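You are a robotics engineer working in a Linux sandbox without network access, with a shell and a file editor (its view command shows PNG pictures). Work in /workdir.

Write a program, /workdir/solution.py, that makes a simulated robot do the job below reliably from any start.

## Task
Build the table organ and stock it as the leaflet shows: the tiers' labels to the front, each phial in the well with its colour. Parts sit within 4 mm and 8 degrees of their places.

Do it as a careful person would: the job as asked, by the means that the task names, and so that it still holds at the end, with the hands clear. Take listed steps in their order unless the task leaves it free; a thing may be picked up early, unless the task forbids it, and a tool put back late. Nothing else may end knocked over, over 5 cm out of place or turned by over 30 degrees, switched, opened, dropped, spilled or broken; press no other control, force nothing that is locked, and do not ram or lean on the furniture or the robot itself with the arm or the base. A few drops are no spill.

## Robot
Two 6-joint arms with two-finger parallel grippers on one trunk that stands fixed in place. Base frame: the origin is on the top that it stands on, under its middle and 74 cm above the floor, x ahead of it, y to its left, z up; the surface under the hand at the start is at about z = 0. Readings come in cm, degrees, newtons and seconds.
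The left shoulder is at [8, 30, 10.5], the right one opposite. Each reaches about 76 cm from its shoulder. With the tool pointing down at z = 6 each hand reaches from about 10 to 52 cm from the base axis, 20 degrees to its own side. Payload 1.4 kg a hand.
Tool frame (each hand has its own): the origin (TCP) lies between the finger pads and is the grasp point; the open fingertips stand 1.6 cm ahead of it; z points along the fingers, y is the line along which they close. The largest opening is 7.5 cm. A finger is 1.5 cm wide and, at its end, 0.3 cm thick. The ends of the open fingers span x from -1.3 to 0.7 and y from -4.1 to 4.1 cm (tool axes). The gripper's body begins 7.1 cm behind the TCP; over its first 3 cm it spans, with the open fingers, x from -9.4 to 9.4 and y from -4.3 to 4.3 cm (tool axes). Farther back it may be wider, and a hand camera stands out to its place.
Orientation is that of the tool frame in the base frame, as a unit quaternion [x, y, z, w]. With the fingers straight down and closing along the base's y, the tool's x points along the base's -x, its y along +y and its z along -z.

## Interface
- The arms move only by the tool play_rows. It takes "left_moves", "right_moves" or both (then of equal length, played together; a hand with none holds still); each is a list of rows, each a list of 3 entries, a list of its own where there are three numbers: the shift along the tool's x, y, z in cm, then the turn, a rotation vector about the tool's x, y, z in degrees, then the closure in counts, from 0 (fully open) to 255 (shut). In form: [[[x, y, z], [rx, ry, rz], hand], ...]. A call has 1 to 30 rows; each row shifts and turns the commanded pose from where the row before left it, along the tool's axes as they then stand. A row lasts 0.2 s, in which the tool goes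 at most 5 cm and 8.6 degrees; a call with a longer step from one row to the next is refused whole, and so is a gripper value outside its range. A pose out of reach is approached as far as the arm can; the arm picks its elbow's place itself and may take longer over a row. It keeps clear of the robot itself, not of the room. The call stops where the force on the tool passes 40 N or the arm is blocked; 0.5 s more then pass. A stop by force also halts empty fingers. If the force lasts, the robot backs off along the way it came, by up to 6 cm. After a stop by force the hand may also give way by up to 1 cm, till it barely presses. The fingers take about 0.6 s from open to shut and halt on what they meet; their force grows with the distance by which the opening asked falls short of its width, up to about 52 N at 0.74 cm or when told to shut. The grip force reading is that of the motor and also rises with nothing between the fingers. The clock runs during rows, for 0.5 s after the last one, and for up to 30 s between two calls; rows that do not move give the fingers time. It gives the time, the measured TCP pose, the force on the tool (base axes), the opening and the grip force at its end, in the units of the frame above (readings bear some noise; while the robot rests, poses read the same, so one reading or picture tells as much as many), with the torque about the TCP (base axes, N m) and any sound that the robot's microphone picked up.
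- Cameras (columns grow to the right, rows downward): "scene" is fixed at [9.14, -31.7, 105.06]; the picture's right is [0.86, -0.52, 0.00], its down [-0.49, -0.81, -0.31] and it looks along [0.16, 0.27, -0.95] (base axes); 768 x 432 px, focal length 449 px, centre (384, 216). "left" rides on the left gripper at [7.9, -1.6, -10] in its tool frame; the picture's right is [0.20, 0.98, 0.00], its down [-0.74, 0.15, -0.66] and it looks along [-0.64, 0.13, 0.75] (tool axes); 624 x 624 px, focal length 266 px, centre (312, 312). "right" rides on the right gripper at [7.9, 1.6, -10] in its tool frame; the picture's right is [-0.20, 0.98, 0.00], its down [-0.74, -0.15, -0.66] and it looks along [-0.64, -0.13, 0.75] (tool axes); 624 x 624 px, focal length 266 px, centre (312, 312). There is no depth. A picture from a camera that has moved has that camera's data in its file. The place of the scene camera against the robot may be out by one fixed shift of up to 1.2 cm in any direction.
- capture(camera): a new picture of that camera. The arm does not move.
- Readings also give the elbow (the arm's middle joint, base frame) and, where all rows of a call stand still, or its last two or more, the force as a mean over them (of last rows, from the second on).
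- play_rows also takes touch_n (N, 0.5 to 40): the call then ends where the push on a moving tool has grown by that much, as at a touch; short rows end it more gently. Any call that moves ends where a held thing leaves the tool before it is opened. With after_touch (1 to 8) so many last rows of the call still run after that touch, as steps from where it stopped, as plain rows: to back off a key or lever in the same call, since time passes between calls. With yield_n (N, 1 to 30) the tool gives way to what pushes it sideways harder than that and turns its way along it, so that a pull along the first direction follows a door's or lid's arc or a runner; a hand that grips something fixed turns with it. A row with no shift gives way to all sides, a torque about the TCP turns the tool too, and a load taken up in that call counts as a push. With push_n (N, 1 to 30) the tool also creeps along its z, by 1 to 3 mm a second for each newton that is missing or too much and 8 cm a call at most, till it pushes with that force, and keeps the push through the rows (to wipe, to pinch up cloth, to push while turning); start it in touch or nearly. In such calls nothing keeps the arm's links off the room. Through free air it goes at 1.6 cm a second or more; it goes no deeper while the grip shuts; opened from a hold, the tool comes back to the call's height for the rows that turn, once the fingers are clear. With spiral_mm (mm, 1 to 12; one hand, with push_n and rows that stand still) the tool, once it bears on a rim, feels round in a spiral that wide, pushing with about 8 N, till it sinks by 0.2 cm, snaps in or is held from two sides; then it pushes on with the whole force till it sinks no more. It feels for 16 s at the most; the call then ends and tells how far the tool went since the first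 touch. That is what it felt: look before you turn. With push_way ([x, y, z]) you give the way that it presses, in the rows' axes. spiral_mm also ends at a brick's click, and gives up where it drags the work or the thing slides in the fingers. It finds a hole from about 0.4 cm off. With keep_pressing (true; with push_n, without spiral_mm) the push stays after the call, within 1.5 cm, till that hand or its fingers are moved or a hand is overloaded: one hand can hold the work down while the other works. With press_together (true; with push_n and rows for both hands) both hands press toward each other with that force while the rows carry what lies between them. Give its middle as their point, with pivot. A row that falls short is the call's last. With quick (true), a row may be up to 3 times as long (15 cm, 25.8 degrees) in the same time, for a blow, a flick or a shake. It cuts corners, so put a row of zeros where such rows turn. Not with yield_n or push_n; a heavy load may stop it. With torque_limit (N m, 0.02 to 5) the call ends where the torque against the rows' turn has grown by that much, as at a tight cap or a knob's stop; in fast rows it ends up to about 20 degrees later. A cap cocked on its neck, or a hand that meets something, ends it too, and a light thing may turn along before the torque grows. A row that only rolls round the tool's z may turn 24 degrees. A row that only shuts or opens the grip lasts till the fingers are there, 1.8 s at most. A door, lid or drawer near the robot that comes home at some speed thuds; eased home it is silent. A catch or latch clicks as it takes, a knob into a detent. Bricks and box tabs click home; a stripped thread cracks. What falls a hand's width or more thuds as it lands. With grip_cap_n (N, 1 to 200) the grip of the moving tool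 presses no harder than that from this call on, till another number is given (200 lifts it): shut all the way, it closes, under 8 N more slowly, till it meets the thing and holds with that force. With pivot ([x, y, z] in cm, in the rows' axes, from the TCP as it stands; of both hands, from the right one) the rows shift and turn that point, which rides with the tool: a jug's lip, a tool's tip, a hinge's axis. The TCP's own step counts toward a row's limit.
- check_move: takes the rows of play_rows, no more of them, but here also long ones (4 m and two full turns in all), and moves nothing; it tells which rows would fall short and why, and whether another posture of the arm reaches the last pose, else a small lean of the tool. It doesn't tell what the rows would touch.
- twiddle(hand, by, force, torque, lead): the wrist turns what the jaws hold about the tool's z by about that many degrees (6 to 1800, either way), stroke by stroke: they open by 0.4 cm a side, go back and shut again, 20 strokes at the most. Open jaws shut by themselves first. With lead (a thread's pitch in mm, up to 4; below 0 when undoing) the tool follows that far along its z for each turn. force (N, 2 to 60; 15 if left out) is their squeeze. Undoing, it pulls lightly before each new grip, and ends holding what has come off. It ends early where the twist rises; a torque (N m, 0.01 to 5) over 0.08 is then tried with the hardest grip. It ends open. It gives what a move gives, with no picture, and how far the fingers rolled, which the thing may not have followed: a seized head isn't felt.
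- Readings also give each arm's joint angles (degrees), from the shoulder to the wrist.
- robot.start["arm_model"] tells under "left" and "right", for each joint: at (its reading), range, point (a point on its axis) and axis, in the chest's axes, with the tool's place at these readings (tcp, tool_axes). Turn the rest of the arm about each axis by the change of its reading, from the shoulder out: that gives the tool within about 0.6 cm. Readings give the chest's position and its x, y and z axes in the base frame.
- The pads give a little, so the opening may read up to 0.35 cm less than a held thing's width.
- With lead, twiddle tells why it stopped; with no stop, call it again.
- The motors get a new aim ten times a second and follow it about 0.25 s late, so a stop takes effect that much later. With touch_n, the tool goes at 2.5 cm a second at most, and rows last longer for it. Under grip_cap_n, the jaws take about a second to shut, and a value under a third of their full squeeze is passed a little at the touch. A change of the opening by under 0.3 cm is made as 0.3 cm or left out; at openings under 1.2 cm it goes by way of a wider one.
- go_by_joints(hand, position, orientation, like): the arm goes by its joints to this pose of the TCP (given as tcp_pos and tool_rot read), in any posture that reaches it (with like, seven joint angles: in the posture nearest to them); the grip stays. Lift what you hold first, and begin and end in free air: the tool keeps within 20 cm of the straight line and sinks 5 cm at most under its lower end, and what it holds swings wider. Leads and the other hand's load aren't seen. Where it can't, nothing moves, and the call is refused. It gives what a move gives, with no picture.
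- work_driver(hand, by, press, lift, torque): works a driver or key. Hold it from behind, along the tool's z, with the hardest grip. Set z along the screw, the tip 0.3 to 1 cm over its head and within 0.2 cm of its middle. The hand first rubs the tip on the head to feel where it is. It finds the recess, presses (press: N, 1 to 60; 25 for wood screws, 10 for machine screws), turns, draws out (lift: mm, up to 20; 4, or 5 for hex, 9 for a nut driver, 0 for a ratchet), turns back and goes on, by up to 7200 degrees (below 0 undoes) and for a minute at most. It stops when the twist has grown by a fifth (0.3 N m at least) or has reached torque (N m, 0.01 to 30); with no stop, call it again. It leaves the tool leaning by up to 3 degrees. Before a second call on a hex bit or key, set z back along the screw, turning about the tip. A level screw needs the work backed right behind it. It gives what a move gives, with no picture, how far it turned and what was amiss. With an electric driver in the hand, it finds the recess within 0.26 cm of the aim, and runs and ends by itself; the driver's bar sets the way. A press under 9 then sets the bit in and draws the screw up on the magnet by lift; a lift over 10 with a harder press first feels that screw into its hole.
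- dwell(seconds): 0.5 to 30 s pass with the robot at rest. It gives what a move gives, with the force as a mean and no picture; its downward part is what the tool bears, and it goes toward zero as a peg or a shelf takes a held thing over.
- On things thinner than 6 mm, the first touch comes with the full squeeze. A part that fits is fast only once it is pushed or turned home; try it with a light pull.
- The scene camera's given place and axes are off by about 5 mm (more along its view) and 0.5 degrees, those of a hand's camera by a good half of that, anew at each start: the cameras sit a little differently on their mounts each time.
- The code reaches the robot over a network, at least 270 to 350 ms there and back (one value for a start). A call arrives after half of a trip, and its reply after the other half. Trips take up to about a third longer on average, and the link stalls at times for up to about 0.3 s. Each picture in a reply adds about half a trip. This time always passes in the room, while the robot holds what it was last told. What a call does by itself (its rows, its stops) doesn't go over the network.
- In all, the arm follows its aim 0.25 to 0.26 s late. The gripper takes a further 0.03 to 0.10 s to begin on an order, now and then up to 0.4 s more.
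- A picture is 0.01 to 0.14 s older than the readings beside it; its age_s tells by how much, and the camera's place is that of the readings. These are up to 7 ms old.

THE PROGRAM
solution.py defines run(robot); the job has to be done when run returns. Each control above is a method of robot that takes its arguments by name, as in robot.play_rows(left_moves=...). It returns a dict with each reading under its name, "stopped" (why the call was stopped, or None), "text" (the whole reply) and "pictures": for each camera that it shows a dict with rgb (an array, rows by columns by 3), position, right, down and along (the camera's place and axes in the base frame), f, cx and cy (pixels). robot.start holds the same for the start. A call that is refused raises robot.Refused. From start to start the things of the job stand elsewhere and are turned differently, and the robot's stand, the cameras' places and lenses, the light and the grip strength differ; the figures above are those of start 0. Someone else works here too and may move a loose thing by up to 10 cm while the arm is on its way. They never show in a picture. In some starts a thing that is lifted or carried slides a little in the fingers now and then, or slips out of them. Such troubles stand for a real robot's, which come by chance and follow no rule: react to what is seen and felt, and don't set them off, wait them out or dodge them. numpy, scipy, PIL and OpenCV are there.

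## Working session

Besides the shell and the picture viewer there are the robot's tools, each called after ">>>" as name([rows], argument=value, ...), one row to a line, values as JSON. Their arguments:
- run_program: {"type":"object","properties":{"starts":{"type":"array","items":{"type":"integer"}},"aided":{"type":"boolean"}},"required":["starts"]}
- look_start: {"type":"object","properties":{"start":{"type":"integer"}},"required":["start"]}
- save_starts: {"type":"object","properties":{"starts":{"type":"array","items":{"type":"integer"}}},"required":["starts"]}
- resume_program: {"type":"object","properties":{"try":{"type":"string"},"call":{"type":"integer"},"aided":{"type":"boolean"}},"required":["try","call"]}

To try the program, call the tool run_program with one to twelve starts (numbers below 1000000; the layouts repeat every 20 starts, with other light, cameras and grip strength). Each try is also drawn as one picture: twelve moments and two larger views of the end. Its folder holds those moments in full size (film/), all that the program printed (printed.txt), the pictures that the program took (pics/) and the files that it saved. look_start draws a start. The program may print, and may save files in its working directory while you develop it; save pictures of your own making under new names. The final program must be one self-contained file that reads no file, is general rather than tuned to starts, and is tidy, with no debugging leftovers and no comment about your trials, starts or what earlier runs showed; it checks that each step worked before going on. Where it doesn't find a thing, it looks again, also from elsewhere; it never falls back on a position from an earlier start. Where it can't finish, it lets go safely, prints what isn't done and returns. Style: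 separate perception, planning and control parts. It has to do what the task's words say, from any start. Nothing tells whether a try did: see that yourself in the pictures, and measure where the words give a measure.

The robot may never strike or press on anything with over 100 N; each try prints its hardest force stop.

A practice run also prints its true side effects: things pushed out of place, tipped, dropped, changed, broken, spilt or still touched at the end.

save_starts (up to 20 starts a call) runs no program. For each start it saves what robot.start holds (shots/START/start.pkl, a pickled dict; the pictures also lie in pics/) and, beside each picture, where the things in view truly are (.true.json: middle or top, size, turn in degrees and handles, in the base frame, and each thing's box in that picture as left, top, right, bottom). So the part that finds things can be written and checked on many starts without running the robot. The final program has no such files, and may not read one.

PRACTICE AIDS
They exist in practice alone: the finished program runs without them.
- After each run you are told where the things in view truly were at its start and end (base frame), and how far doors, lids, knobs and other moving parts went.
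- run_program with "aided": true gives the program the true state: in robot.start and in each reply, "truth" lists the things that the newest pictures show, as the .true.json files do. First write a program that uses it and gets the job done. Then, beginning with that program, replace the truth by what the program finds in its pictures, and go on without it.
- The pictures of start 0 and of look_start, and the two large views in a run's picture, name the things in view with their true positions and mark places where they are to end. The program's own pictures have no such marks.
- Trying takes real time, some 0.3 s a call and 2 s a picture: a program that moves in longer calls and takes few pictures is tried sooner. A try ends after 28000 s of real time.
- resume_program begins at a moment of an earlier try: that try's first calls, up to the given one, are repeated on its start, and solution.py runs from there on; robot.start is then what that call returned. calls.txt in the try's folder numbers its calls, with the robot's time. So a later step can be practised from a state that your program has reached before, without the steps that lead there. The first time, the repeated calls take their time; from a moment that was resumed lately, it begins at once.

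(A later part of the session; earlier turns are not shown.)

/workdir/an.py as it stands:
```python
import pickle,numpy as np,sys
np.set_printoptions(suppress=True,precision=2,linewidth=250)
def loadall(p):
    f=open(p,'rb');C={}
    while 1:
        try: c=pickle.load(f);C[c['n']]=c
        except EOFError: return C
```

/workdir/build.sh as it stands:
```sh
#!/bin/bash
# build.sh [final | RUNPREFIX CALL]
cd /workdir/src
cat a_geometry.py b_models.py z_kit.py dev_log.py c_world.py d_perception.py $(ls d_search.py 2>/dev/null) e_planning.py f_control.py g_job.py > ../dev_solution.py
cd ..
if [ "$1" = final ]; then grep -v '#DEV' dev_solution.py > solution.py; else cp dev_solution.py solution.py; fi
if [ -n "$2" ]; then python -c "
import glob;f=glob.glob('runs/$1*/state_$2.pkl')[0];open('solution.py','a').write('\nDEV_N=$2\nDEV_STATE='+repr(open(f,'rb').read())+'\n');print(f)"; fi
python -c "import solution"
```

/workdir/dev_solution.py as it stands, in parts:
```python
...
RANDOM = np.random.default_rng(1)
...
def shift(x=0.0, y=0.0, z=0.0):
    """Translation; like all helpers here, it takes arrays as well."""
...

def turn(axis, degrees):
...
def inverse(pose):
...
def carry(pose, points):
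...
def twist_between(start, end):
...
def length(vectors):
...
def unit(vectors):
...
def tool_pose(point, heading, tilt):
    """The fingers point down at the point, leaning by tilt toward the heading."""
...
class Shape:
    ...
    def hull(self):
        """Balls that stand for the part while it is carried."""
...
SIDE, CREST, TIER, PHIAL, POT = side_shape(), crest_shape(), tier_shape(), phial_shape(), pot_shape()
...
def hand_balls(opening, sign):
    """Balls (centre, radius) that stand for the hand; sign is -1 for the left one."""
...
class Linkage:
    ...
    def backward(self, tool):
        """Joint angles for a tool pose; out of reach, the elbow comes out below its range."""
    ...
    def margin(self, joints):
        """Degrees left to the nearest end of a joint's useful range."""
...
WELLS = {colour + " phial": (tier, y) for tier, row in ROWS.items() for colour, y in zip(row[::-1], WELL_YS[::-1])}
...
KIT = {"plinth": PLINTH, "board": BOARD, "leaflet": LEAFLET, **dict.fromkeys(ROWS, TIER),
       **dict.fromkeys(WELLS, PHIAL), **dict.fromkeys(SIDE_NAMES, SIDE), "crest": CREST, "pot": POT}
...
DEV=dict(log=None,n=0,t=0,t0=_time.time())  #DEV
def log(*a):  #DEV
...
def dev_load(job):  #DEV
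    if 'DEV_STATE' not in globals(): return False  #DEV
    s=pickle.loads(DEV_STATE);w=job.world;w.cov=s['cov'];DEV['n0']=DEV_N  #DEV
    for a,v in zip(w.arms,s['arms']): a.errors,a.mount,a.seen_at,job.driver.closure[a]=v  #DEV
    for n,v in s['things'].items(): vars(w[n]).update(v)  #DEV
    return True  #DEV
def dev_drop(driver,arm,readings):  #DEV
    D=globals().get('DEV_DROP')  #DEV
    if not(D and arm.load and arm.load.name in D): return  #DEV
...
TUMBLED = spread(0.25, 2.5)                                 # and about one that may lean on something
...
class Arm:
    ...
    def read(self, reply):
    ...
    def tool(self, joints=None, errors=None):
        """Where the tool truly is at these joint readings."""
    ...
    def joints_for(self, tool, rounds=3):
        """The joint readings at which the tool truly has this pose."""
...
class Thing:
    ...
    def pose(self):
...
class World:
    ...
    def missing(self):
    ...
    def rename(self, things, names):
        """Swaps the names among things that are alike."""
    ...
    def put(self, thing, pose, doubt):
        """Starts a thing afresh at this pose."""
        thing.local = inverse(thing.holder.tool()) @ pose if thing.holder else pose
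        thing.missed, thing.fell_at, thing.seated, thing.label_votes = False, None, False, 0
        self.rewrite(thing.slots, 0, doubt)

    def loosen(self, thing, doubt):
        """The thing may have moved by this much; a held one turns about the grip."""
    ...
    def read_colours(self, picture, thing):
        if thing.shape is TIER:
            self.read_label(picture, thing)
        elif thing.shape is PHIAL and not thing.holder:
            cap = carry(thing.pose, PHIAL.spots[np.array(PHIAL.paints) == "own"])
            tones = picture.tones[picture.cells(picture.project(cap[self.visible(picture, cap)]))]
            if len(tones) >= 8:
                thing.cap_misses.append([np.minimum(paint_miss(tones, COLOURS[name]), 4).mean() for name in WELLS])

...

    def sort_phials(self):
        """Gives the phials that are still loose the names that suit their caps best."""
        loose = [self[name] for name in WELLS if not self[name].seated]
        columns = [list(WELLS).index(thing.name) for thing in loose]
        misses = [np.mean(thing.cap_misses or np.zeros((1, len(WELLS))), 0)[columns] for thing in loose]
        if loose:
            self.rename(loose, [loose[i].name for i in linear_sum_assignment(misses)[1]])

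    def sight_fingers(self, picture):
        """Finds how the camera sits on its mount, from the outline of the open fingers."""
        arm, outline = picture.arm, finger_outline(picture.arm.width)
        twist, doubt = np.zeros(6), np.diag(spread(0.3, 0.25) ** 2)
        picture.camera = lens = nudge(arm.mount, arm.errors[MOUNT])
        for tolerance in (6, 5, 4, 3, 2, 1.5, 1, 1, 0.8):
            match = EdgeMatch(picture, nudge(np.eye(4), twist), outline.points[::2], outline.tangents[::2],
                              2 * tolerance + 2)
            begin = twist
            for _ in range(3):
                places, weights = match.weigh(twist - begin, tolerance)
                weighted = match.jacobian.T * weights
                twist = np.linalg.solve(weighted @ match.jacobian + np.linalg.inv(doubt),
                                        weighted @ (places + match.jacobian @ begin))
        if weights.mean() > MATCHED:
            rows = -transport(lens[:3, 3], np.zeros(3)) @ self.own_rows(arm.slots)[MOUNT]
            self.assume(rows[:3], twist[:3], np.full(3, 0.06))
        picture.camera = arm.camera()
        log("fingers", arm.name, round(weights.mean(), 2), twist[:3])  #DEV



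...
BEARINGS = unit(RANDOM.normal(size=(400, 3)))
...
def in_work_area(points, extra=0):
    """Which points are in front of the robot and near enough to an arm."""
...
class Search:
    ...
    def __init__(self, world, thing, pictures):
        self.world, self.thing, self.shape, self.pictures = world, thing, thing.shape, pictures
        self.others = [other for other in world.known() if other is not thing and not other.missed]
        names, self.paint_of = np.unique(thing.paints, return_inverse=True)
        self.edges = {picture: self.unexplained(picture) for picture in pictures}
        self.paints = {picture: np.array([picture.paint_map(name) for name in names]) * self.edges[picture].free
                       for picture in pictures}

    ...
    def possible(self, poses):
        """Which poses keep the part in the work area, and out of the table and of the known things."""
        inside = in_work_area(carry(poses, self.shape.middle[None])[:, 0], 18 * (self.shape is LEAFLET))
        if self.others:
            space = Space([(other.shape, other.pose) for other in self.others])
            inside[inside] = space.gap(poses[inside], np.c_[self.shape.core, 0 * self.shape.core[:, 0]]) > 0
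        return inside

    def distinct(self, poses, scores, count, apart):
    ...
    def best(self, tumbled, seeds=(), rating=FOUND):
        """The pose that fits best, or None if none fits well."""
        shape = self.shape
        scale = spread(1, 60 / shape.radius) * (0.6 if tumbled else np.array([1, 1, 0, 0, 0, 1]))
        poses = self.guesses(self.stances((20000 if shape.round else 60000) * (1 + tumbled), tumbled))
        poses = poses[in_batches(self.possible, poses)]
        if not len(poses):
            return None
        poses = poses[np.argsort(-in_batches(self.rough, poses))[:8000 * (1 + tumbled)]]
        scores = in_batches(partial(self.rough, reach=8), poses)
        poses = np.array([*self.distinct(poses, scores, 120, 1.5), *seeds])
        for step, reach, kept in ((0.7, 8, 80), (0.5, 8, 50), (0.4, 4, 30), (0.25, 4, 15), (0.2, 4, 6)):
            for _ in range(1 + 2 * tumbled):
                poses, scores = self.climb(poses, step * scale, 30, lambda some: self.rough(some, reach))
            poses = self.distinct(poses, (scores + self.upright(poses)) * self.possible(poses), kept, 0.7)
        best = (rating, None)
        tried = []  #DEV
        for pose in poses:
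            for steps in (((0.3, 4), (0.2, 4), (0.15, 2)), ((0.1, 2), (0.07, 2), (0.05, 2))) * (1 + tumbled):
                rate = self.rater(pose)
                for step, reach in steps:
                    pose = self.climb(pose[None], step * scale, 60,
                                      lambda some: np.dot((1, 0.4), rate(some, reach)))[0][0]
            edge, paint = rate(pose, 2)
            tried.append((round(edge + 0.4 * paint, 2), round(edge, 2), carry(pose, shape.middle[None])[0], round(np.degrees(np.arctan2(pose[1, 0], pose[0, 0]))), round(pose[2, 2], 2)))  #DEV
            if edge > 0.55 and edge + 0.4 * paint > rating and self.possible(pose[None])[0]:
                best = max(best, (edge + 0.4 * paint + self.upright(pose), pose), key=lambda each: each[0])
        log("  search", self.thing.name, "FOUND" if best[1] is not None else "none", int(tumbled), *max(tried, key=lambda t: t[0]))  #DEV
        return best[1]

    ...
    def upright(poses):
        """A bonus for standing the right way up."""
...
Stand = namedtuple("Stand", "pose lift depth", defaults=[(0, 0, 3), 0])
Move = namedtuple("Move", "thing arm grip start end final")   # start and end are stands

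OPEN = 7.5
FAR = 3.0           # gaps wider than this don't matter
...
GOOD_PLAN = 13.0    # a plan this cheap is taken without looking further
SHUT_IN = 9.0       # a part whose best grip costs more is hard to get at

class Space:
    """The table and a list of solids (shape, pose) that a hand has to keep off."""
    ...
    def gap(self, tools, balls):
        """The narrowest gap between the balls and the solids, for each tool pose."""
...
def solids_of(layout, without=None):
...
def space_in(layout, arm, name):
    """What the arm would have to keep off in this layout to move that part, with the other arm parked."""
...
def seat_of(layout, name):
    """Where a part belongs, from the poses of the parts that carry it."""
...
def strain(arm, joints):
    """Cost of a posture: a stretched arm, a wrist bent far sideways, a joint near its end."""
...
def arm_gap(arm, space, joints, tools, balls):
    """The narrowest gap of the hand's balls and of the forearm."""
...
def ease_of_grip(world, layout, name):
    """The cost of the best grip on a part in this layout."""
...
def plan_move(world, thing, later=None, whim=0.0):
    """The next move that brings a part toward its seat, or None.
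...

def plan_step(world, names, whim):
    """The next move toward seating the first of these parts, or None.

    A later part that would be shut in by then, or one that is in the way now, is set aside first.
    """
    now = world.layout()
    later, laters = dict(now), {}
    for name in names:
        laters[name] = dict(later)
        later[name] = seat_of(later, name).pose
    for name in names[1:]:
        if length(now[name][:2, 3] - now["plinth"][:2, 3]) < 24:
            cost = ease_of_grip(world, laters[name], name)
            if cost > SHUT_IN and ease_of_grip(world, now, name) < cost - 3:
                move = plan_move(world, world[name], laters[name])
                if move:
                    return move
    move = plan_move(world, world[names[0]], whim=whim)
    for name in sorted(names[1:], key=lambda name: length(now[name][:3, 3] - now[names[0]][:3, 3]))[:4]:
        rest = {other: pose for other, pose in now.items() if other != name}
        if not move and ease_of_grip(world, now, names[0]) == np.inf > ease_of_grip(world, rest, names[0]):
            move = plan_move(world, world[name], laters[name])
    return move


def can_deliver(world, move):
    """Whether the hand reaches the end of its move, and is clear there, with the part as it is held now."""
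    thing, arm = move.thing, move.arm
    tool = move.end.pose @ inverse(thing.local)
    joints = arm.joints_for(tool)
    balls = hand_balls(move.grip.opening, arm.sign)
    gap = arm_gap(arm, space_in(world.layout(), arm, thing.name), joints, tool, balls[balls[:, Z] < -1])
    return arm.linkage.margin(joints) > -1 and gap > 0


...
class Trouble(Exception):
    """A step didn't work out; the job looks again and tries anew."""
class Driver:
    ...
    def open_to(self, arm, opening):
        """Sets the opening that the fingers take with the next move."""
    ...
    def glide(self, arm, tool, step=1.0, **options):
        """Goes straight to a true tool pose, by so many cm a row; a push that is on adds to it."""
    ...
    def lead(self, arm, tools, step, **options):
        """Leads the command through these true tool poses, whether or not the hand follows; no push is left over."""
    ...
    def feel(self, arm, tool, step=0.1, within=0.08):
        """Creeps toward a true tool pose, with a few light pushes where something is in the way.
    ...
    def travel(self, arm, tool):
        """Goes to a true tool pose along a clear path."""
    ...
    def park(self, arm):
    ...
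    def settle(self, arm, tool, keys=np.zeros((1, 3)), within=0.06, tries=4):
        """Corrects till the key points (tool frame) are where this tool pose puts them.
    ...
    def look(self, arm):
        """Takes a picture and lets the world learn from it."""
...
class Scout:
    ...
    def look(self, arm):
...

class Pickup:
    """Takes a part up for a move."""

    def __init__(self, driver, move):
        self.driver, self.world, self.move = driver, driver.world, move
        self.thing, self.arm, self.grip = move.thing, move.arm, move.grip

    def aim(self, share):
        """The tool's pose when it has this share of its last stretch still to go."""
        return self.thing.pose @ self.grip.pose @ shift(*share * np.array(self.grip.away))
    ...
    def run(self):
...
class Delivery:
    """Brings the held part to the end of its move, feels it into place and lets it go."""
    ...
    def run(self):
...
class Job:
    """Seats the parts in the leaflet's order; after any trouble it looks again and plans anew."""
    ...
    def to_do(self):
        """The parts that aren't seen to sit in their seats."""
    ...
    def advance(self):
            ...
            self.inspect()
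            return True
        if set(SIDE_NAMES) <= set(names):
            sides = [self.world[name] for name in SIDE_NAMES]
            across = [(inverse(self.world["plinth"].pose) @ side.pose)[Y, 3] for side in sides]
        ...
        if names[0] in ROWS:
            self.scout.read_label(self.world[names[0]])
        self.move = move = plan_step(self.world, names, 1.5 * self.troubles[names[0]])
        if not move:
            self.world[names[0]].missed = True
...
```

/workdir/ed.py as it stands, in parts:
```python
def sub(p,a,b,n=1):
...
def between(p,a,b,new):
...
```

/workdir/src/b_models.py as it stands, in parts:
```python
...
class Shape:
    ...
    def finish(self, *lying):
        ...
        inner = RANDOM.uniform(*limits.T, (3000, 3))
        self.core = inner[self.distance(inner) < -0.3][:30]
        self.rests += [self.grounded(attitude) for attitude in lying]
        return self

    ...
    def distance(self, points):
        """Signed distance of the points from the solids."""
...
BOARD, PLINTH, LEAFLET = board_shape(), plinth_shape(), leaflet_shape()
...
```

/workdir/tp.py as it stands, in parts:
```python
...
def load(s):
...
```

```bash
cd /workdir && export OMP_NUM_THREADS=1 && cat > cm.py <<'E'
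import glob,pickle,re,sys
exec(open('dev_solution.py').read())
print(PHIAL.core[:,2].min(),POT.core[:,2].min())
for r in sorted(glob.glob('runs/02[1356]_*')):
    fs=sorted(glob.glob(r+'/state_*.pkl'),key=lambda f:int(re.findall(r'(\d+)\.pkl',f)[0]))
    if not fs: continue
    s=pickle.load(open(fs[-1],'rb'))['things']
    out=[]
    for sel in (slice(None),slice(-3,None),slice(-1,None),slice(0,1)):
        M=np.array([np.mean(s[n]['cap_misses'][sel] or np.zeros((1,9)),0) for n in WELLS])
        ok=(linear_sum_assignment(M)[1]==np.arange(9)).all()
        d=np.diag(M);sw=M+M.T-d[:,None]-d[None]+99*np.eye(9)
        out.append(f"{int(ok)} {sw.min():.2f} own<={d.max():.1f}")
    print(r,[len(s[n]['cap_misses']) for n in WELLS],' | '.join(out))
E
python cm.py
```

```text
0.4775365552075455 0.3894770811650691
runs/021_start22 [37, 35, 42, 55, 43, 64, 45, 46, 44] 1 1.51 own<=2.0 | 1 2.38 own<=2.4 | 1 1.73 own<=2.1 | 1 0.87 own<=2.3
runs/021_start45 [38, 41, 50, 52, 45, 58, 39, 46, 51] 1 1.95 own<=1.8 | 1 1.72 own<=2.4 | 1 2.26 own<=2.5 | 1 1.63 own<=1.5
runs/021_start62 [37, 37, 52, 70, 41, 70, 43, 52, 50] 1 1.64 own<=1.9 | 1 3.00 own<=2.1 | 1 3.14 own<=1.8 | 1 0.80 own<=2.5
runs/021_start68 [35, 33, 44, 53, 34, 61, 43, 39, 50] 1 1.95 own<=1.8 | 1 2.45 own<=2.0 | 1 1.58 own<=3.0 | 1 1.55 own<=1.8
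runs/021_start74 [42, 39, 40, 61, 43, 60, 55, 53, 53] 1 1.44 own<=2.0 | 1 1.89 own<=2.2 | 1 0.32 own<=2.3 | 1 1.00 own<=1.6
runs/021_start77 [40, 38, 52, 61, 42, 69, 46, 64, 56] 1 2.05 own<=2.1 | 1 2.35 own<=2.1 | 1 1.44 own<=2.0 | 1 1.01 own<=3.1
runs/021_start79 [34, 36, 43, 52, 44, 54, 41, 46, 52] 1 1.75 own<=1.8 | 1 2.23 own<=2.3 | 1 1.49 own<=2.2 | 1 1.71 own<=1.6
runs/023_start83 [34, 33, 45, 51, 44, 56, 40, 45, 45] 1 1.80 own<=1.8 | 1 2.36 own<=2.1 | 1 1.76 own<=1.9 | 1 1.82 own<=2.3
runs/023_start84 [37, 36, 43, 54, 37, 57, 49, 49, 52] 1 1.72 own<=1.9 | 1 2.94 own<=2.0 | 1 2.65 own<=1.7 | 1 1.39 own<=2.7
runs/023_start87 [39, 38, 40, 50, 36, 53, 50, 53, 52] 1 1.67 own<=2.0 | 1 1.93 own<=2.5 | 1 1.33 own<=2.1 | 1 0.84 own<=3.0
runs/023_start91 [36, 41, 46, 59, 45, 63, 53, 47, 51] 1 2.09 own<=1.7 | 1 2.88 own<=1.6 | 1 2.49 own<=1.7 | 1 1.17 own<=2.4
runs/023_start95 [52, 49, 53, 75, 53, 74, 65, 61, 65] 1 1.86 own<=2.0 | 1 2.87 own<=2.0 | 1 2.94 own<=2.2 | 1 1.27 own<=1.5
runs/023_start96 [40, 45, 54, 64, 49, 72, 58, 59, 68] 1 2.09 own<=1.8 | 1 2.26 own<=2.3 | 1 1.78 own<=2.2 | 1 1.49 own<=1.6
runs/025_start100 [39, 33, 45, 53, 39, 55, 48, 53, 51] 1 2.05 own<=1.7 | 1 2.35 own<=2.0 | 1 1.22 own<=1.8 | 1 1.34 own<=2.8
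runs/025_start106 [34, 35, 43, 53, 36, 63, 40, 47, 52] 1 2.04 own<=1.7 | 1 2.72 own<=2.2 | 1 1.99 own<=2.0 | 1 1.32 own<=2.5
runs/025_start110 [34, 37, 45, 58, 42, 57, 51, 52, 58] 1 2.10 own<=1.7 | 1 2.66 own<=2.2 | 1 1.79 own<=1.8 | 1 1.37 own<=2.2
runs/025_start113 [35, 36, 43, 58, 40, 62, 44, 53, 54] 1 2.06 own<=1.8 | 1 2.41 own<=2.3 | 1 0.89 own<=1.9 | 1 1.09 own<=1.5
runs/025_start118 [37, 36, 43, 61, 42, 63, 47, 52, 50] 1 1.60 own<=2.0 | 1 2.26 own<=2.3 | 1 1.13 own<=2.4 | 1 0.89 own<=2.4
runs/025_start119 [38, 40, 54, 64, 46, 63, 43, 59, 60] 1 1.72 own<=1.9 | 1 2.02 own<=2.2 | 1 0.95 own<=2.0 | 1 0.31 own<=3.1
runs/026_start120 [47, 68, 69, 91, 65, 80, 71, 63, 72] 1 1.24 own<=2.0 | 1 1.97 own<=2.3 | 1 1.23 own<=2.0 | 1 1.45 own<=1.5
runs/026_start126 [35, 39, 77, 91, 41, 107, 60, 68, 85] 1 1.50 own<=1.7 | 1 2.12 own<=2.4 | 1 1.02 own<=2.1 | 1 1.01 own<=1.8
runs/026_start130 [36, 50, 64, 71, 42, 91, 71, 64, 83] 1 1.76 own<=1.8 | 1 2.44 own<=2.3 | 1 1.35 own<=1.9 | 1 1.55 own<=1.7
runs/026_start133 [41, 39, 56, 68, 48, 82, 60, 76, 84] 1 2.11 own<=2.0 | 1 2.28 own<=2.0 | 1 1.48 own<=2.1 | 1 1.27 own<=2.3
runs/026_start138 [48, 53, 75, 105, 73, 104, 75, 99, 106] 1 1.24 own<=2.2 | 0 -4.79 own<=3.9 | 0 -4.44 own<=3.9 | 1 0.23 own<=2.5
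runs/026_start141 [5, 3, 13, 11, 2, 22, 3, 8, 9] 1 1.97 own<=1.9 | 1 2.20 own<=2.2 | 1 1.93 own<=3.1 | 1 1.17 own<=2.5
```

```bash
cd /workdir && export OMP_NUM_THREADS=1 && rm -rf src_025 && cp -r src src_025 && cat ed.py && cat > /tmp/e1.py <<'E'
import sys;sys.path.insert(0,'/workdir')
from ed import *
# phials: identity from the latest views, for all of them
sub(P,'''        thing.missed, thing.fell_at, thing.seated, thing.label_votes = False, None, False, 0
''','''        thing.missed, thing.fell_at, thing.seated = False, None, False
        thing.label_votes, thing.cap_misses = 0, []
''')
sub(P,'if len(tones) >= 8:','if len(tones) >= 5:')
between(P,'    def sort_phials(self):','    def sight_fingers','''    def sort_phials(self):
        """Gives the phials the names that suit their caps best, as these were seen of late."""
        phials = [self[name] for name in WELLS]
        unseen = [[3.0 * (name != thing.name) / len(WELLS) for name in WELLS] for thing in phials]
        misses = [np.mean(thing.cap_misses[-8:] or [guess], 0) for thing, guess in zip(phials, unseen)]
        self.rename(phials, [phials[i].name for i in linear_sum_assignment(misses)[1]])

''')
# round parts may stand in a well
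sub(M,'''        self.core = inner[self.distance(inner) < -0.3][:30]
''','''        self.core = inner[(self.distance(inner) < -0.3) & (inner[:, Z] > 1.5 * self.round)][:30]   # never in a well
''')
# support
sub(S,'''        names, self.paint_of =''','''        self.space = Space([(other.shape, other.pose) for other in self.others])
        names, self.paint_of =''')
sub(S,'''            space = Space([(other.shape, other.pose) for other in self.others])
            inside[inside] = space.gap(poses[inside], np.c_[self.shape.core, 0 * self.shape.core[:, 0]]) > 0
        return inside
''','''            inside[inside] = self.space.gap(poses[inside], np.c_[self.shape.core, 0 * self.shape.core[:, 0]]) > 0
        return inside

    def floats(self, pose):
        """Whether the part lacks something to rest on, at any side of its middle."""
        shape = self.shape
        if shape is LEAFLET or not self.others:
            return False
        balls = np.vstack([shape.hull, np.c_[shape.points, 0 * shape.points[:, 0]], abs(shape.outlines)])
        points = carry(pose, balls[:, :3])
        touching = points[self.space.gap(shift(*points.T), np.zeros((1, 4))) - balls[:, 3] < 0.45]
        reach = (touching - carry(pose, shape.middle[None]))[:, :2] @ BEARINGS[:, :2].T
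        return (reach.max(0, initial=-np.inf) < -0.5).any()
''')
sub(S,'''            if edge > 0.55 and edge + 0.4 * paint > rating and self.possible(pose[None])[0]:
                best = max(best, (edge + 0.4 * paint + self.upright(pose), pose), key=lambda each: each[0])
''','''            score = edge + 0.4 * paint - 0.2 * self.floats(pose)
            if edge > 0.55 and score > rating and self.possible(pose[None])[0]:
                best = max(best, (score + self.upright(pose), pose), key=lambda each: each[0])
''')
sub(S,"tried.append((round(edge + 0.4 * paint, 2),","tried.append((round(edge + 0.4 * paint, 2), 'FLOATS' * int(self.floats(pose)),")
E
python /tmp/e1.py && ./build.sh && grep -n "outlines" src/b_models.py
```

```text
def sub(p,a,b,n=1):
    s=open(p).read();assert s.count(a)>=1,(p,a);open(p,'w').write(s.replace(a,b) if n==0 else s.replace(a,b,n))
def between(p,a,b,new):
    s=open(p).read();i=s.index(a);j=s.index(b,i);open(p,'w').write(s[:i]+new+s[j:])
A,M,K,W,P,S,L,C,J=('src/'+n+'.py' for n in 'a_geometry b_models z_kit c_world d_perception d_search e_planning f_control g_job'.split())
26:        self.outlines = np.zeros((0, 4))    # samples on round sides: axis point, +-radius
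78:            self.outlines = np.vstack([self.outlines, [(x, y, z, way * radius)
109:        """Edge samples and their tangents, with the outlines as seen from the eye."""
110:        toward, radius = eye[:2] - self.outlines[:, :2], self.outlines[:, 3:]
113:        rim = self.outlines[:, :3].copy()
```

```bash
cd /workdir && export OMP_NUM_THREADS=1 && cat > /tmp/e2.py <<'E'
import sys;sys.path.insert(0,'/workdir')
from ed import *
sub(S,"abs(shape.outlines)])","shape.outlines])")
sub(P,'''        unseen = [[3.0 * (name != thing.name) / len(WELLS) for name in WELLS] for thing in phials]
        misses = [np.mean(thing.cap_misses[-8:] or [guess], 0) for thing, guess in zip(phials, unseen)]
''','''        misses = [np.mean(thing.cap_misses[-8:] or np.zeros((1, len(WELLS))), 0) for thing in phials]
''')
sub(L,'''final")   # start and end are stands
''','''final")   # start and end are stands
Shove = namedtuple("Shove", "thing arm touch offset")         # the tool's pose at the touch, and its way from there
''')
sub(L,'''SHUT_IN = 9.0 ''','''SHOVING = 1.2       # the opening for a shove
SHUT_IN = 9.0 ''')
between(L,'def plan_step(','def can_deliver','''def fingers_behind(thing, sign, heading):
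    """Tool poses at which the fingertips just meet a part, to push it toward the heading."""
    corners, way = carry(thing.pose, thing.shape.corners), turn(Z, heading)[:3, X]
    aside, tilt = np.reshape(np.meshgrid((0, 90, 180, 270), (10, 25, 40, 55)), (2, -1))
    tools = tool_pose((*corners.mean(0)[:2], corners[:, Z].min() + 0.6), heading + aside, tilt) @ shift(z=-1.55)
    tools = shift(*np.outer(way, np.arange(-thing.shape.radius - 5, 0, 0.25)))[:, None] @ tools
    meets = Space([(thing.shape, thing.pose)]).gap(tools, hand_balls(SHOVING, sign)) < 0.1
    return tools[meets.argmax(0), np.arange(len(tilt))][meets.any(0)]


def plan_shove(world, thing):
    """A push that brings a part out to where it is clearly easier to grip, or None."""
    layout, shape = world.layout(), thing.shape
    around = Space(solids_of(layout, thing.name))
    longest = thing.pose[:3, np.ptp(shape.corners, axis=0).argmax()]
    best = (min(ease_of_grip(world, layout, thing.name), 40) - 3, None)
    for angle in range(0, 360, 45):
        heading = np.degrees(np.arctan2(longest[Y], longest[X])) + angle
        rolls = shape.round and abs(longest[Z]) < 0.7 and angle % 180 > 0
        touches = [fingers_behind(thing, arm.sign, heading) for arm in world.arms]
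        for distance in (3, 6, 9, 12):
            offset = distance * turn(Z, heading)[:3, X]
            stops = shift(*np.outer(offset, np.linspace(0, 1, distance + 1)))
            gaps = around.gap(shift(z=0.4) @ stops @ thing.pose, shape.hull)
            if gaps.min() < min(gaps[0], 0.3) - 0.25 or not in_work_area(thing.pose[None, :3, 3] + offset)[0]:
                break
            stops = np.concatenate([shift(*-offset[:2] / distance, [4, 2, 0]), stops])
            options = []
            for arm, at in zip(world.arms, touches):
                tools = stops @ at[:, None]
                joints = arm.joints_for(tools, 1)
                space, balls = space_in(layout, arm, thing.name), hand_balls(SHOVING, arm.sign)
                gap = arm_gap(arm, space, joints, tools, balls).min(1)
                fit = (gap > 0.15) & (arm.linkage.margin(joints).min(1) > 1)
                costs = strain(arm, joints).max(1) + (np.maximum(0.8 - gap, 0) / 0.3) ** 2
                options += [(costs[i] / 3, Shove(thing, arm, at[i], offset)) for i in np.flatnonzero(fit)]
            if not options:
                break
            cost, shove = min(options, key=lambda option: option[0])
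            cost += ease_of_grip(world, {**layout, thing.name: stops[-1] @ thing.pose}, thing.name)
            best = min(best, (cost + distance / 6 + 8 * rolls, shove), key=lambda option: option[0])
    return best[1]


def plan_step(world, names, whim):
    """The next move or shove toward seating the first of these parts, or None.

    A later part that lies on its seat, is in the hand's way, or would be shut in by then is set aside first.
    """
    now, first = world.layout(), names[0]
    later, laters = dict(now), {}
    for name in names:
        laters[name] = dict(later)
        later[name] = seat_of(later, name).pose
    landing = shift(z=[0, 1.5, 3]) @ later[first]
    for name in names[:0:-1]:
        if Space([(KIT[name], now[name])]).gap(landing, KIT[first].hull).min() < 0:
            return plan_move(world, world[name], laters[name]) or plan_shove(world, world[name])
    for name in names[1:]:
        if length(now[name][:2, 3] - now["plinth"][:2, 3]) < 24:
            cost = ease_of_grip(world, laters[name], name)
            if cost > SHUT_IN and ease_of_grip(world, now, name) < cost - 3:
                move = plan_move(world, world[name], laters[name])
                if move:
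                    return move
    move = plan_move(world, world[first], whim=whim)
    for name in sorted(names[1:], key=lambda name: length(now[name][:3, 3] - now[first][:3, 3]))[:4]:
        rest = {other: pose for other, pose in now.items() if other != name}
        if not move and ease_of_grip(world, now, first) == np.inf > ease_of_grip(world, rest, first):
            move = plan_move(world, world[name], laters[name])
    return move if move and whim < 6 else plan_shove(world, world[first]) or move


''')
open(C,'a').close()
sub(C,'''class Pickup:
''','''def push_out(driver, shove):
    """Shoves a part with the fingertips; it has to be looked for afterwards."""
    thing, arm, touch, offset = shove
    on_part, back = inverse(thing.pose) @ touch, shift(*-unit(offset))
    driver.park(arm.other)
    driver.open_to(arm, SHOVING)
    driver.travel(arm, shift(z=4) @ back @ touch)
    driver.look(arm)
    touch = thing.pose @ on_part
    if driver.world.missing() or length(touch[:3, 3] - shove.touch[:3, 3]) > 1:
        raise Trouble(f"the {thing.name} isn't where it was")
    driver.settle(arm, shift(z=3) @ back @ touch, within=0.1)
    if driver.feel(arm, back @ touch, 0.4, 0.25) < 0.45:
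        driver.glide(arm, shift(*offset) @ touch, 0.4, touch_n=12)
        pushed = max(twist_between(touch, arm.tool())[:3] @ unit(offset), 0)
        thing.local = shift(*pushed * unit(offset)) @ thing.pose
        driver.world.loosen(thing, TUMBLED)
    thing.missed = True
    driver.lead(arm, shift(z=[0.3, 4]) @ back @ arm.tool(), 0.5)


class Pickup:
''')
between(J,'''        self.move = move = plan_step''','''        return True

    def work''','''        step = plan_step(self.world, names, 1.5 * self.troubles[names[0]])
        if not step:
            self.world[names[0]].missed = True
            raise Trouble(f"there is no way to move the {names[0]}")
        self.scout.album, self.inspected = [], False
        if isinstance(step, Shove):
            log("MOVE SHOVE", step.thing.name, step.arm.name, step.touch[:3, 3], step.touch[:3, 2], step.offset)  #DEV
            push_out(self.driver, step)
        else:
            self.move = step
            log("MOVE", step.thing.name, step.arm.name, step.grip.width, "final" if step.final else step.end.pose[:3, 3], "tilt", round(np.degrees(np.arccos(-step.grip.pose[2, 2]))), f"t={DEV['t']:.0f} rss={DEV.get('rss')}")  #DEV
            Pickup(self.driver, step).run()
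            Delivery(self.driver, step).run()
''')
E
python /tmp/e2.py && ./build.sh && ls runs/026_start141/state_* runs/026_start138/state_8* runs/026_start138/state_9* | tr '\n' ' '; grep -nE "DROP|TROUBLE|MOVE|FOUND" runs/026_start141/log.txt | cut -c1-150 | tail -22 | head -12;  grep -nE "DROP|TROUBLE|MOVE|FOUND" runs/026_start138/log.txt | cut -c1-150 | tail -32 | head -14
```

```text
runs/026_start138/state_808.pkl runs/026_start138/state_831.pkl runs/026_start138/state_862.pkl runs/026_start138/state_884.pkl runs/026_start138/state_886.pkl runs/026_start138/state_888.pkl runs/026_start138/state_890.pkl runs/026_start138/state_892.pkl runs/026_start138/state_894.pkl runs/026_start138/state_896.pkl runs/026_start138/state_898.pkl runs/026_start138/state_900.pkl runs/026_start138/state_902.pkl runs/026_start138/state_904.pkl runs/026_start138/state_98.pkl runs/026_start141/state_114.pkl runs/026_start141/state_116.pkl runs/026_start141/state_118.pkl runs/026_start141/state_120.pkl runs/026_start141/state_122.pkl runs/026_start141/state_124.pkl runs/026_start141/state_126.pkl runs/026_start141/state_128.pkl runs/026_start141/state_130.pkl runs/026_start141/state_132.pkl runs/026_start141/state_134.pkl runs/026_start141/state_136.pkl runs/026_start141/state_21.pkl runs/026_start141/state_58.pkl runs/026_start141/state_90.pkl 36: 21   search red phial FOUND 0 1.02 0.85 [23.16 16.17  4.22] 106 1.0
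37: 21   search blue phial FOUND 0 1.02 0.81 [35.48 28.21  4.22] 141 1.0
38: 21   search left side FOUND 0 1.03 0.74 [32.61 10.26  8.71] 0 1.0
39: 21   search pot FOUND 0 0.89 0.7 [41.3  25.51  4.25] 172 1.0
40: 21 MOVE right side right 0.94 final tilt 45 t=64 rss=429
64: 58 MOVE left side left 0.94 final tilt 35 t=138 rss=466
85: 90 MOVE crest right 0.72 final tilt 40 t=189 rss=466
94:106 DROP crest 8 25 [ 38.17 -23.67  15.77]
96:108 TROUBLE dropped on purpose
101:114   search crest FOUND 1 1.1 0.76 [ 39.45 -23.31   2.78] 177 0.03
102:114 TROUBLE there is no way to move the crest
105:116 TROUBLE there is no way to move the crest
558:719 MOVE blue phial left 2.65 final tilt 65 t=1264 rss=453
591:761 MOVE brown phial left 2.65 [31.25 19.37  2.5 ] tilt 110 t=1333 rss=453
597:773 TROUBLE something keeps the hand from the brown phial
598:773 MOVE brown phial left 2.65 [31.51 24.7   2.49] tilt 110 t=1367 rss=453
604:782 TROUBLE something keeps the hand from the brown phial
605:782 MOVE brown phial left 2.65 [23.18 22.33  2.51] tilt 130 t=1386 rss=453
608:784 TROUBLE the brown phial isn't where it was
614:788 MOVE brown phial left 2.65 [24.16 12.74  2.52] tilt 110 t=1398 rss=453
617:790 TROUBLE the brown phial isn't where it was
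626:796 MOVE brown phial left 2.65 [27.82 22.44  2.5 ] tilt 110 t=1415 rss=453
629:798 TROUBLE the brown phial isn't where it was
644:808   search brown phial FOUND 0 0.8 0.75 [24.52 57.43  1.35] -145 0.0
645:808 MOVE brown phial left 2.65 [42.8  24.12  2.47] tilt 60 t=1442 rss=453
660:831 MOVE brown phial left 2.65 final tilt 55 t=1484 rss=453
```

```bash
cd /workdir && export OMP_NUM_THREADS=1 && cat > ps.py <<'E'
# ps.py RUN N : plan_step from a checkpoint
import glob,sys,time,os
exec(open('dev_solution.py').read())
def load(run,n):
    global DEV_STATE,DEV_N
    DEV_STATE=open(glob.glob(f'runs/{run}*/state_{n}.pkl')[0],'rb').read();DEV_N=int(n)
    class R: start=pickle.load(open('shots/0/start.pkl','rb'))
    job=Job(R());dev_load(job);return job
log=lambda *a:print(*a)
if __name__=='__main__':
  for a in sys.argv[1:]:
    job=load(*a.split(':'));w=job.world;w.sort_phials();names=job.to_do();print(a,names[:3])
    for n in names[:2]: print(n,carry(w[n].pose,KIT[n].middle[None])[0],w[n].pose[2,:3],w[n].pose[:3,0],ease_of_grip(w,w.layout(),n))
    t=time.time();s=plan_step(w,names,0);print(round(time.time()-t,1),'s',type(s).__name__, s and (s.thing.name,s.arm.name))
    if isinstance(s,Shove): print(s.touch,s.offset,ease_of_grip(w,{**w.layout(),s.thing.name:shift(*s.offset)@s.thing.pose},s.thing.name))
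    if isinstance(s,Move): print(s.end.pose[:3,3],s.final)
E
python ps.py 026_start141:114 026_start138:884 026_start138:888 026_start138:761 026_start138:862
```

```text
026_start141:114 ['crest', 'head tier', 'heart tier']
crest [ 39.45 -23.31   2.78] [-0.99 -0.16  0.03] [-0.16  0.01 -0.99] inf
head tier [ 32.79 -29.3    2.04] [0. 0. 1.] [-0. -1.  0.] 1.6112283474256561
0.4 s NoneType None
026_start138:884 ['blue phial', 'brown phial', 'pot']
blue phial [28.57 -3.9   8.72] [-0.  0.  1.] [ 0.77 -0.64 -0.  ] 2.122105615007419
brown phial [28.6  -8.95  8.68] [ 0. -0.  1.] [ 0.65 -0.76  0.  ] 2.3888043806302925
5.3 s Move ('brown phial', 'right')
[ 29.88 -56.41   0.05] False
026_start138:888 ['blue phial', 'brown phial', 'pot']
blue phial [28.57 -3.9   8.72] [-0.  0.  1.] [ 0.77 -0.64 -0.  ] 2.07593910425105
brown phial [28.6  -8.96  8.68] [ 0. -0.  1.] [ 0.65 -0.76  0.  ] 2.3908581066691337
5.6 s Move ('brown phial', 'right')
[23.55 12.8   1.17] False
026_start138:761 ['brown phial', 'pot']
brown phial [24.73 57.13  2.28] [-0.83 -0.21 -0.52] [ 0.19 -0.53 -0.83] 1.0019028939419004
pot [46.11 22.11  4.23] [-0.    0.01  1.  ] [-0.07  1.   -0.  ] 0.15130290792968595
5.7 s Move ('brown phial', 'left')
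[34.4  20.42  2.49] False
026_start138:862 ['blue phial', 'brown phial', 'pot']
blue phial [28.57 -3.89  8.7 ] [-0.01  0.    1.  ] [ 0.77 -0.64 -0.01] 2.264651803111686
brown phial [28.61 -8.94  8.68] [ 0. -0.  1.] [ 0.65 -0.76  0.  ] 2.412344680174456
5.4 s Move ('brown phial', 'right')
[ 26.65 -46.32   1.25] False
```

```bash
cd /workdir && export OMP_NUM_THREADS=1 && cat > /tmp/d.py <<'E'
import sys;sys.argv=['x'];sys.path.insert(0,'/workdir')
exec(open('ps.py').read())
job=load('026_start141',114);w=job.world;thing=w['crest'];layout=w.layout();shape=thing.shape
around = Space(solids_of(layout, thing.name))
for n,p in layout.items(): print(n,carry(p,KIT[n].corners).min(0),carry(p,KIT[n].corners).max(0))
longest = thing.pose[:3, np.ptp(shape.corners, axis=0).argmax()]
for angle in range(0,360,45):
    heading = np.degrees(np.arctan2(longest[Y], longest[X])) + angle
    way=turn(Z,heading)[:3,X]
    stops = shift(*np.outer(way*12, np.linspace(0, 1, 13)))
    print(round(heading),around.gap(shift(z=0.4) @ stops @ thing.pose, shape.hull))
    if angle%90==0:
        print('   ease',[round(ease_of_grip(w,{**layout,'crest':stops[k]@thing.pose},'crest'),1) for k in(3,6,9,12)])
        arm=w.arms[1];at=fingers_behind(thing,1,heading)
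        tools=np.concatenate([shift(*-way[:2],[4,2,0]),stops[:7]])@at[:,None];joints=arm.joints_for(tools,1)
        print('   gap',arm_gap(arm,space_in(layout,arm,'crest'),joints,tools,hand_balls(1.2,1)).min(1),'\n   margin',arm.linkage.margin(joints).min(1))
E
python /tmp/d.py
```

```text
plinth [ 20.28 -19.68   1.22] [43.07  2.23  4.  ]
board [ 19.14 -48.01  -0.04] [46.01 32.22  2.45]
leaflet [ 49.99 -24.84  -6.73] [77.27 17.49 26.44]
head tier [ 22.78 -31.65   1.21] [ 42.81 -26.96   2.87]
heart tier [ 22.73 -47.09   1.22] [ 42.74 -42.46   2.9 ]
base tier [ 22.74 -39.32   1.22] [ 42.75 -34.67   2.89]
green phial [27.78 26.76  1.33] [30.88 29.87  7.12]
orange phial [21.45 20.49  1.33] [24.79 23.84  7.12]
yellow phial [33.63 20.4   1.33] [37.42 24.21  7.13]
white phial [27.41 14.36  1.36] [31.2  18.14  7.17]
purple phial [21.28 26.43  1.33] [24.88 30.04  7.12]
pink phial [34.02 14.77  1.34] [37.07 17.81  7.15]
red phial [21.49 14.5   1.33] [24.84 17.85  7.12]
blue phial [33.62 26.41  1.32] [37.43 30.22  7.12]
brown phial [29.17 18.83  1.32] [32.91 22.57  7.13]
right side [ 25.28 -18.05   2.78] [ 42.29 -17.06  17.81]
left side [25.25 -0.38  2.81] [42.24  0.6  17.82]
crest [ 28.93 -27.8    0.39] [ 49.98 -18.82   5.16]
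pot [39.78 23.98  1.2 ] [42.96 27.16  7.3 ]
-14 [ 0.28 -0.17 -0.31 -0.5  -0.44 -0.57 -0.43 -0.56 -0.41 -0.59 -0.36 -0.53 -0.3 ]
   ease [inf, inf, inf, inf]
   gap [-1.28 -1.56 -0.57 -0.53 -0.64 -0.56 -2.93 -3.39 -0.61 -0.46 -3.68 -3.1  -1.14 -2.38 -3.72 -2.35] 
   margin [ 27.94  28.76 -35.47  -6.47  18.97  21.53 -40.93 -17.61   9.74  13.96 -45.5  -29.02   0.22   2.99 -52.17 -42.79]
31 [ 0.28 -0.06 -0.39 -0.61 -1.03 -1.3  -1.45 -1.72 -1.86 -1.65 -1.91 -1.66 -1.93]
76 [ 0.28 -0.11 -0.48 -0.44 -0.46 -0.46 -0.48 -0.47 -0.47 -0.46 -0.5  -0.61 -0.72]
   ease [inf, inf, inf, inf]
   gap [-5.67 -5.21 -4.42 -5.   -2.14 -4.33 -6.69 -4.1  -0.66 -1.66 -2.95 -2.31 -2.38 -1.14 -7.12 -2.38] 
   margin [ 29.85 -47.48   2.4   36.21  33.57 -51.15  -5.58  34.06  30.07 -54.81   0.87  17.71 -15.21 -62.98 -14.24  -2.84]
121 [ 0.28 -0.07 -0.31 -0.45 -0.61 -0.66 -0.66 -0.66 -0.67 -0.71 -0.74 -0.74 -0.74]
166 [ 0.28  0.08 -0.01 -0.01 -0.1  -0.14 -0.25 -0.19 -0.31 -0.24 -0.31 -0.31 -0.49]
   ease [inf, inf, inf, inf]
   gap [-2.2  -1.13 -1.89 -2.44 -2.83 -4.38 -2.96 -0.55 -5.52 -4.71 -3.52 -0.47 -5.11 -8.93 -3.72 -2.37] 
   margin [-47.19   8.36  21.54  15.11 -50.21  -5.66  47.18  22.64 -53.57 -27.16  41.91  27.97 -57.9  -35.48  25.44  21.96]
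211 [ 0.28  0.09 -0.36 -0.78 -0.78 -0.78 -0.78 -0.78 -0.78 -0.79 -0.79 -0.8  -0.8 ]
256 [ 0.28 -0.16 -0.57 -0.57 -0.57 -0.55 -0.65 -0.65 -0.65 -0.68 -0.78 -0.78 -0.78]
   ease [inf, 9.2, inf, inf]
   gap [-5.73 -5.99 -6.29 -6.01 -6.68 -4.74 -4.11 -5.23 -8.39 -2.31 -8.39 -2.77 -6.29 -2.35 -7.12 -6.67] 
   margin [ -0.37  32.94  29.63 -45.11  -8.4   35.61  39.25 -48.85 -18.01  20.75  43.04 -53.03 -48.48  25.9   27.93 -48.57]
301 [ 0.28  0.14 -0.28 -0.28 -0.01  0.01  0.    0.    0.22  0.22  0.42  0.51  0.51]
```

```bash
cd /workdir && export OMP_NUM_THREADS=1 && grep -nE "look" runs/026_start141/log.txt | tail -14 | cut -c1-100 | head -8; python ov.py 026_start141 1 2 112 114 116 118
```

```text
92:105   look r [-0.02  0.    0.  ] [0.09 0.03 0.09] 7 cres:65/209
98:112   look r [-0.03  0.06  0.01] [ 0.06  0.07 -0.04] 8 
100:114   look r [ 0.04 -0.03 -0.02] [-0.19 -0.04 -0.11] 9 
104:116   look r [-0.07  0.03  0.05] [0.2  0.18 0.22] 8 
107:118   look r [0.01 0.01 0.01] [ 0.02 -0.07 -0.35] 8 
110:120   look r [ 0.02  0.01 -0.02] [-0.09 -0.17  0.16] 11 
113:122   look r [0.   0.03 0.01] [0.14 0.06 0.18] 9 
116:124   look r [-0.04 -0.01  0.04] [-0.29 -0.04 -0.12] 9 
```

View /workdir/v/a.png

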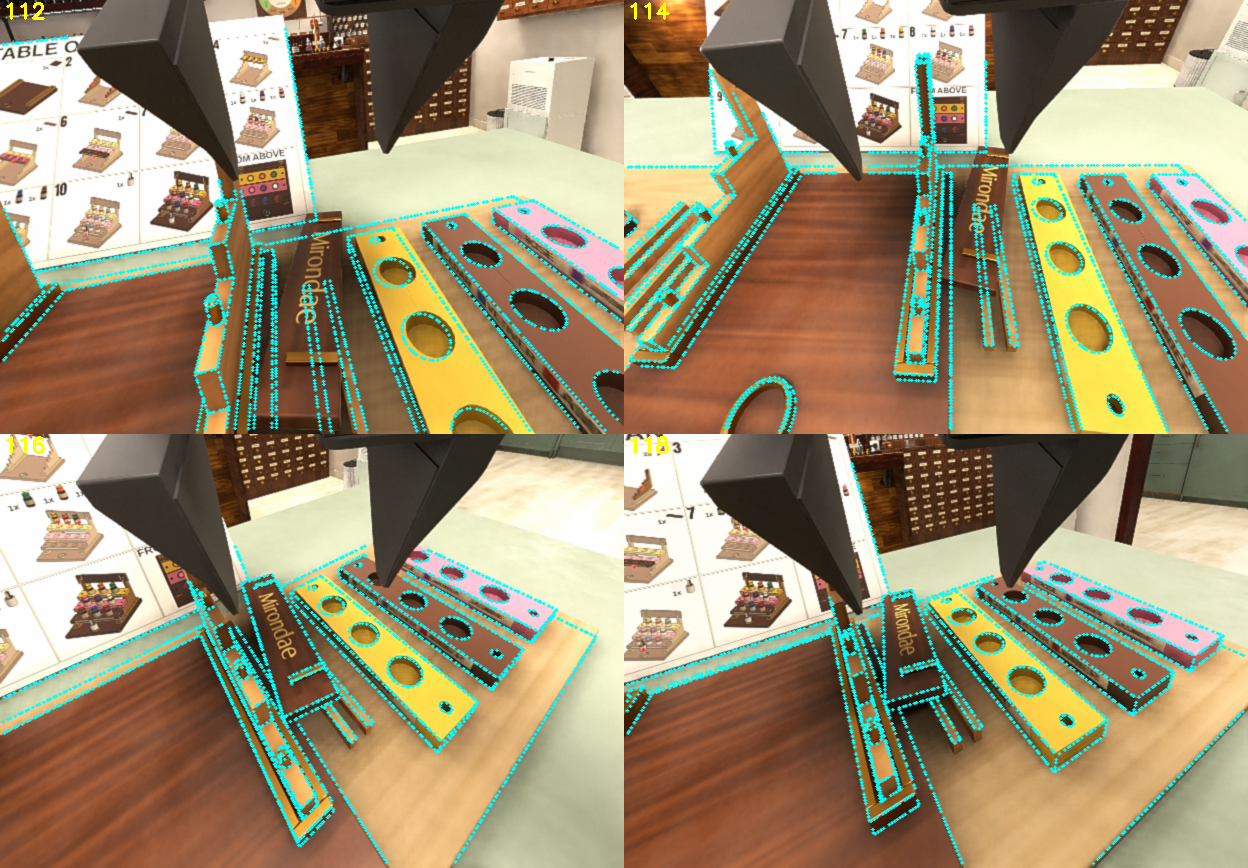

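```bash
cd /workdir && export OMP_NUM_THREADS=1 && cat > /tmp/e3.py <<'E'
import sys;sys.path.insert(0,'/workdir')
from ed import *
sub(M,'''        self.core = inner[(self''','''        self.centre = inner[self.distance(inner) < 0].mean(0)
        self.core = inner[(self''')
sub(S,"reach = (touching - carry(pose, shape.middle[None]))","reach = (touching - carry(pose, shape.centre[None]))")
sub(S,"at any side of its middle","at any side of its centre")
sub(L,'''SHOVING = 1.2       # the opening for a shove
''','')
sub(L,'''SHUT_IN = 9.0 ''','''NO_GRIP = 40.0      # what a place without any grip counts for after a shove
SHUT_IN = 9.0 ''')
between(L,'def fingers_behind(','def can_deliver','''def fingers_behind(arm, thing, way):
    """Tool poses in easy reach at which the shut fingertips just meet a part, low down and behind its centre."""
    shape, count = thing.shape, 200
    body = Space([(shape, thing.pose)])
    plumb = shift(*carry(thing.pose, shape.centre[None])[0]) @ shift(z=np.arange(-shape.radius, 0, 0.1))
    tips = plumb[(body.gap(plumb, np.zeros((1, 4))) < 0).argmax(), :3, 3] + (0, 0, 0.35)
    tools = tool_pose(tips, RANDOM.uniform(0, 360, count), RANDOM.uniform(0, 55, count))
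    tools = tools @ turn(Z, RANDOM.uniform(0, 360, count)) @ shift(z=-1.55)
    tools = tools[arm.linkage.margin(arm.linkage.backward(tools)) > 0][:40]
    if not len(tools):
        return tools
    tools = shift(*np.outer(way, np.arange(-shape.radius - 5, 0, 0.25)))[:, None] @ tools
    meets = body.gap(tools, hand_balls(0, arm.sign)) < 0.1
    return tools[meets.argmax(0), np.arange(meets.shape[1])][meets.any(0)]


def plan_shove(world, layout, thing):
    """The push that would bring a part to where it is easiest to grip, with its cost; None if there is none."""
    shape, around = thing.shape, Space(solids_of(layout, thing.name))
    longest = thing.pose[:3, np.ptp(shape.corners, axis=0).argmax()]
    best = (np.inf, None)
    for angle in range(0, 360, 45):
        way = turn(Z, np.degrees(np.arctan2(longest[Y], longest[X])) + angle)[:3, X]
        rolls = shape.round and abs(longest[Z]) < 0.7 and angle % 180 > 0
        stops = shift(*np.outer(way, np.arange(13)))
        gaps = around.gap(shift(z=0.5) @ stops @ thing.pose, shape.hull)
        clear = (gaps > min(gaps[0], 0.3) - 0.4) & in_work_area((stops @ thing.pose)[:, :3, 3])
        stops = stops[np.cumprod(clear) > 0]
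        for arm in world.arms * (len(stops) > 2):
            touches = fingers_behind(arm, thing, way)
            if not len(touches):
                continue
            tools = np.concatenate([shift(*-0.5 * way[:2], [4, 2, 1, 0]), stops]) @ touches[:, None]
            joints = arm.joints_for(tools, 1)
            gap = arm_gap(arm, space_in(layout, arm, thing.name), joints, tools, hand_balls(0, arm.sign))
            costs = strain(arm, joints) / 2 + (np.maximum(0.9 - gap, 0) / 0.4) ** 2
            costs[(gap < 0.15) | (arm.linkage.margin(joints) < 1)] = np.inf
            costs = np.maximum.accumulate(costs, 1)[:, 4:] + 8 * rolls
            for cm in range(2, len(stops), 2):
                if costs[:, cm].min() < best[0]:
                    ease = ease_of_grip(world, {**layout, thing.name: stops[cm] @ thing.pose}, thing.name)
                    shove = Shove(thing, arm, touches[costs[:, cm].argmin()], cm * way)
                    cost = costs[:, cm].min() + min(ease + cm / 6, NO_GRIP - cm / 2)
                    best = min(best, (cost, shove), key=lambda option: option[0])
    return best


def plan_room(world, thing, laters):
    """For a part that is hard to get at: a shove, or the move that sets a neighbour aside; None if neither helps."""
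    now = world.layout()
    present, (cost, shove) = ease_of_grip(world, now, thing.name), plan_shove(world, now, thing)
    best = (cost + 3, shove) if cost + 3 < present else (present, None)
    neighbours = sorted(set(laters) - {thing.name}, key=lambda name: Space(
        [(KIT[name], now[name])]).gap(thing.pose, thing.shape.hull) + length(now[name] - thing.pose)[:3].sum() / 99)
    for name in neighbours[:4]:
        rest = {other: pose for other, pose in now.items() if other != name}
        cost = 3 + min(ease_of_grip(world, rest, thing.name), 3 + plan_shove(world, rest, thing)[0])
        move = cost < best[0] and plan_move(world, world[name], laters[name])
        best = (cost, move) if move else best
    return best[1]


def plan_step(world, names, whim):
    """The next move or shove toward seating the first of these parts, or None.

    A later part that lies on its seat, or that would be shut in by then, is set aside first.
    """
    now, first = world.layout(), names[0]
    later, laters = dict(now), {}
    for name in names:
        laters[name] = dict(later)
        later[name] = seat_of(later, name).pose
    landing = shift(z=[0, 1.5, 3]) @ later[first]
    for name in names[:0:-1]:
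        if Space([(KIT[name], now[name])]).gap(landing, KIT[first].hull).min() < 0:
            return plan_move(world, world[name], laters[name]) or plan_room(world, world[name], laters)
    for name in names[1:]:
        if length(now[name][:2, 3] - now["plinth"][:2, 3]) < 24:
            cost = ease_of_grip(world, laters[name], name)
            if cost > SHUT_IN and ease_of_grip(world, now, name) < cost - 3:
                move = plan_move(world, world[name], laters[name])
                if move:
                    return move
    move = plan_move(world, world[first], whim=whim)
    return move if move and whim < 6 else plan_room(world, world[first], laters) or move


''')
sub(L,'''    neighbours = sorted(set(laters) - {thing.name}, key=lambda name: Space(
        [(KIT[name], now[name])]).gap(thing.pose, thing.shape.hull) + length(now[name] - thing.pose)[:3].sum() / 99)
    for name in neighbours[:4]:
''','''    points = carry(thing.pose, thing.shape.hull[:, :3])
    apart = {name: KIT[name].distance(carry(inverse(now[name]), points)).min() for name in laters if name != thing.name}
    for name in sorted(apart, key=apart.get)[:3]:
''')
sub(C,"driver.open_to(arm, SHOVING)","driver.open_to(arm, 0)")
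sub(C,"shift(*-unit(offset))","shift(*-0.5 * unit(offset))")
E
python /tmp/e3.py && ./build.sh && cat >> ps.py <<'E'
E
cat > /tmp/d.py <<'E'
import sys;sys.argv=['x'];sys.path.insert(0,'/workdir')
exec(open('ps.py').read())
job=load('026_start141',114);w=job.world;thing=w['crest'];layout=w.layout();shape=thing.shape
for wo in (None,'head tier'):
    t=time.time();c,s=plan_shove(w,{n:p for n,p in layout.items() if n!=wo},thing);print(wo,c,s and (s.arm.name,s.touch,s.offset),time.time()-t)
E
python /tmp/d.py; python ps.py 026_start141:114
```

```text
None inf None 0.22381043434143066
head tier inf None 0.724116325378418
026_start141:114 ['crest', 'head tier', 'heart tier']
crest [ 39.45 -23.31   2.78] [-0.99 -0.16  0.03] [-0.16  0.01 -0.99] inf
head tier [ 32.79 -29.3    2.04] [0. 0. 1.] [-0. -1.  0.] 1.6112283474256561
1.2 s NoneType None
```

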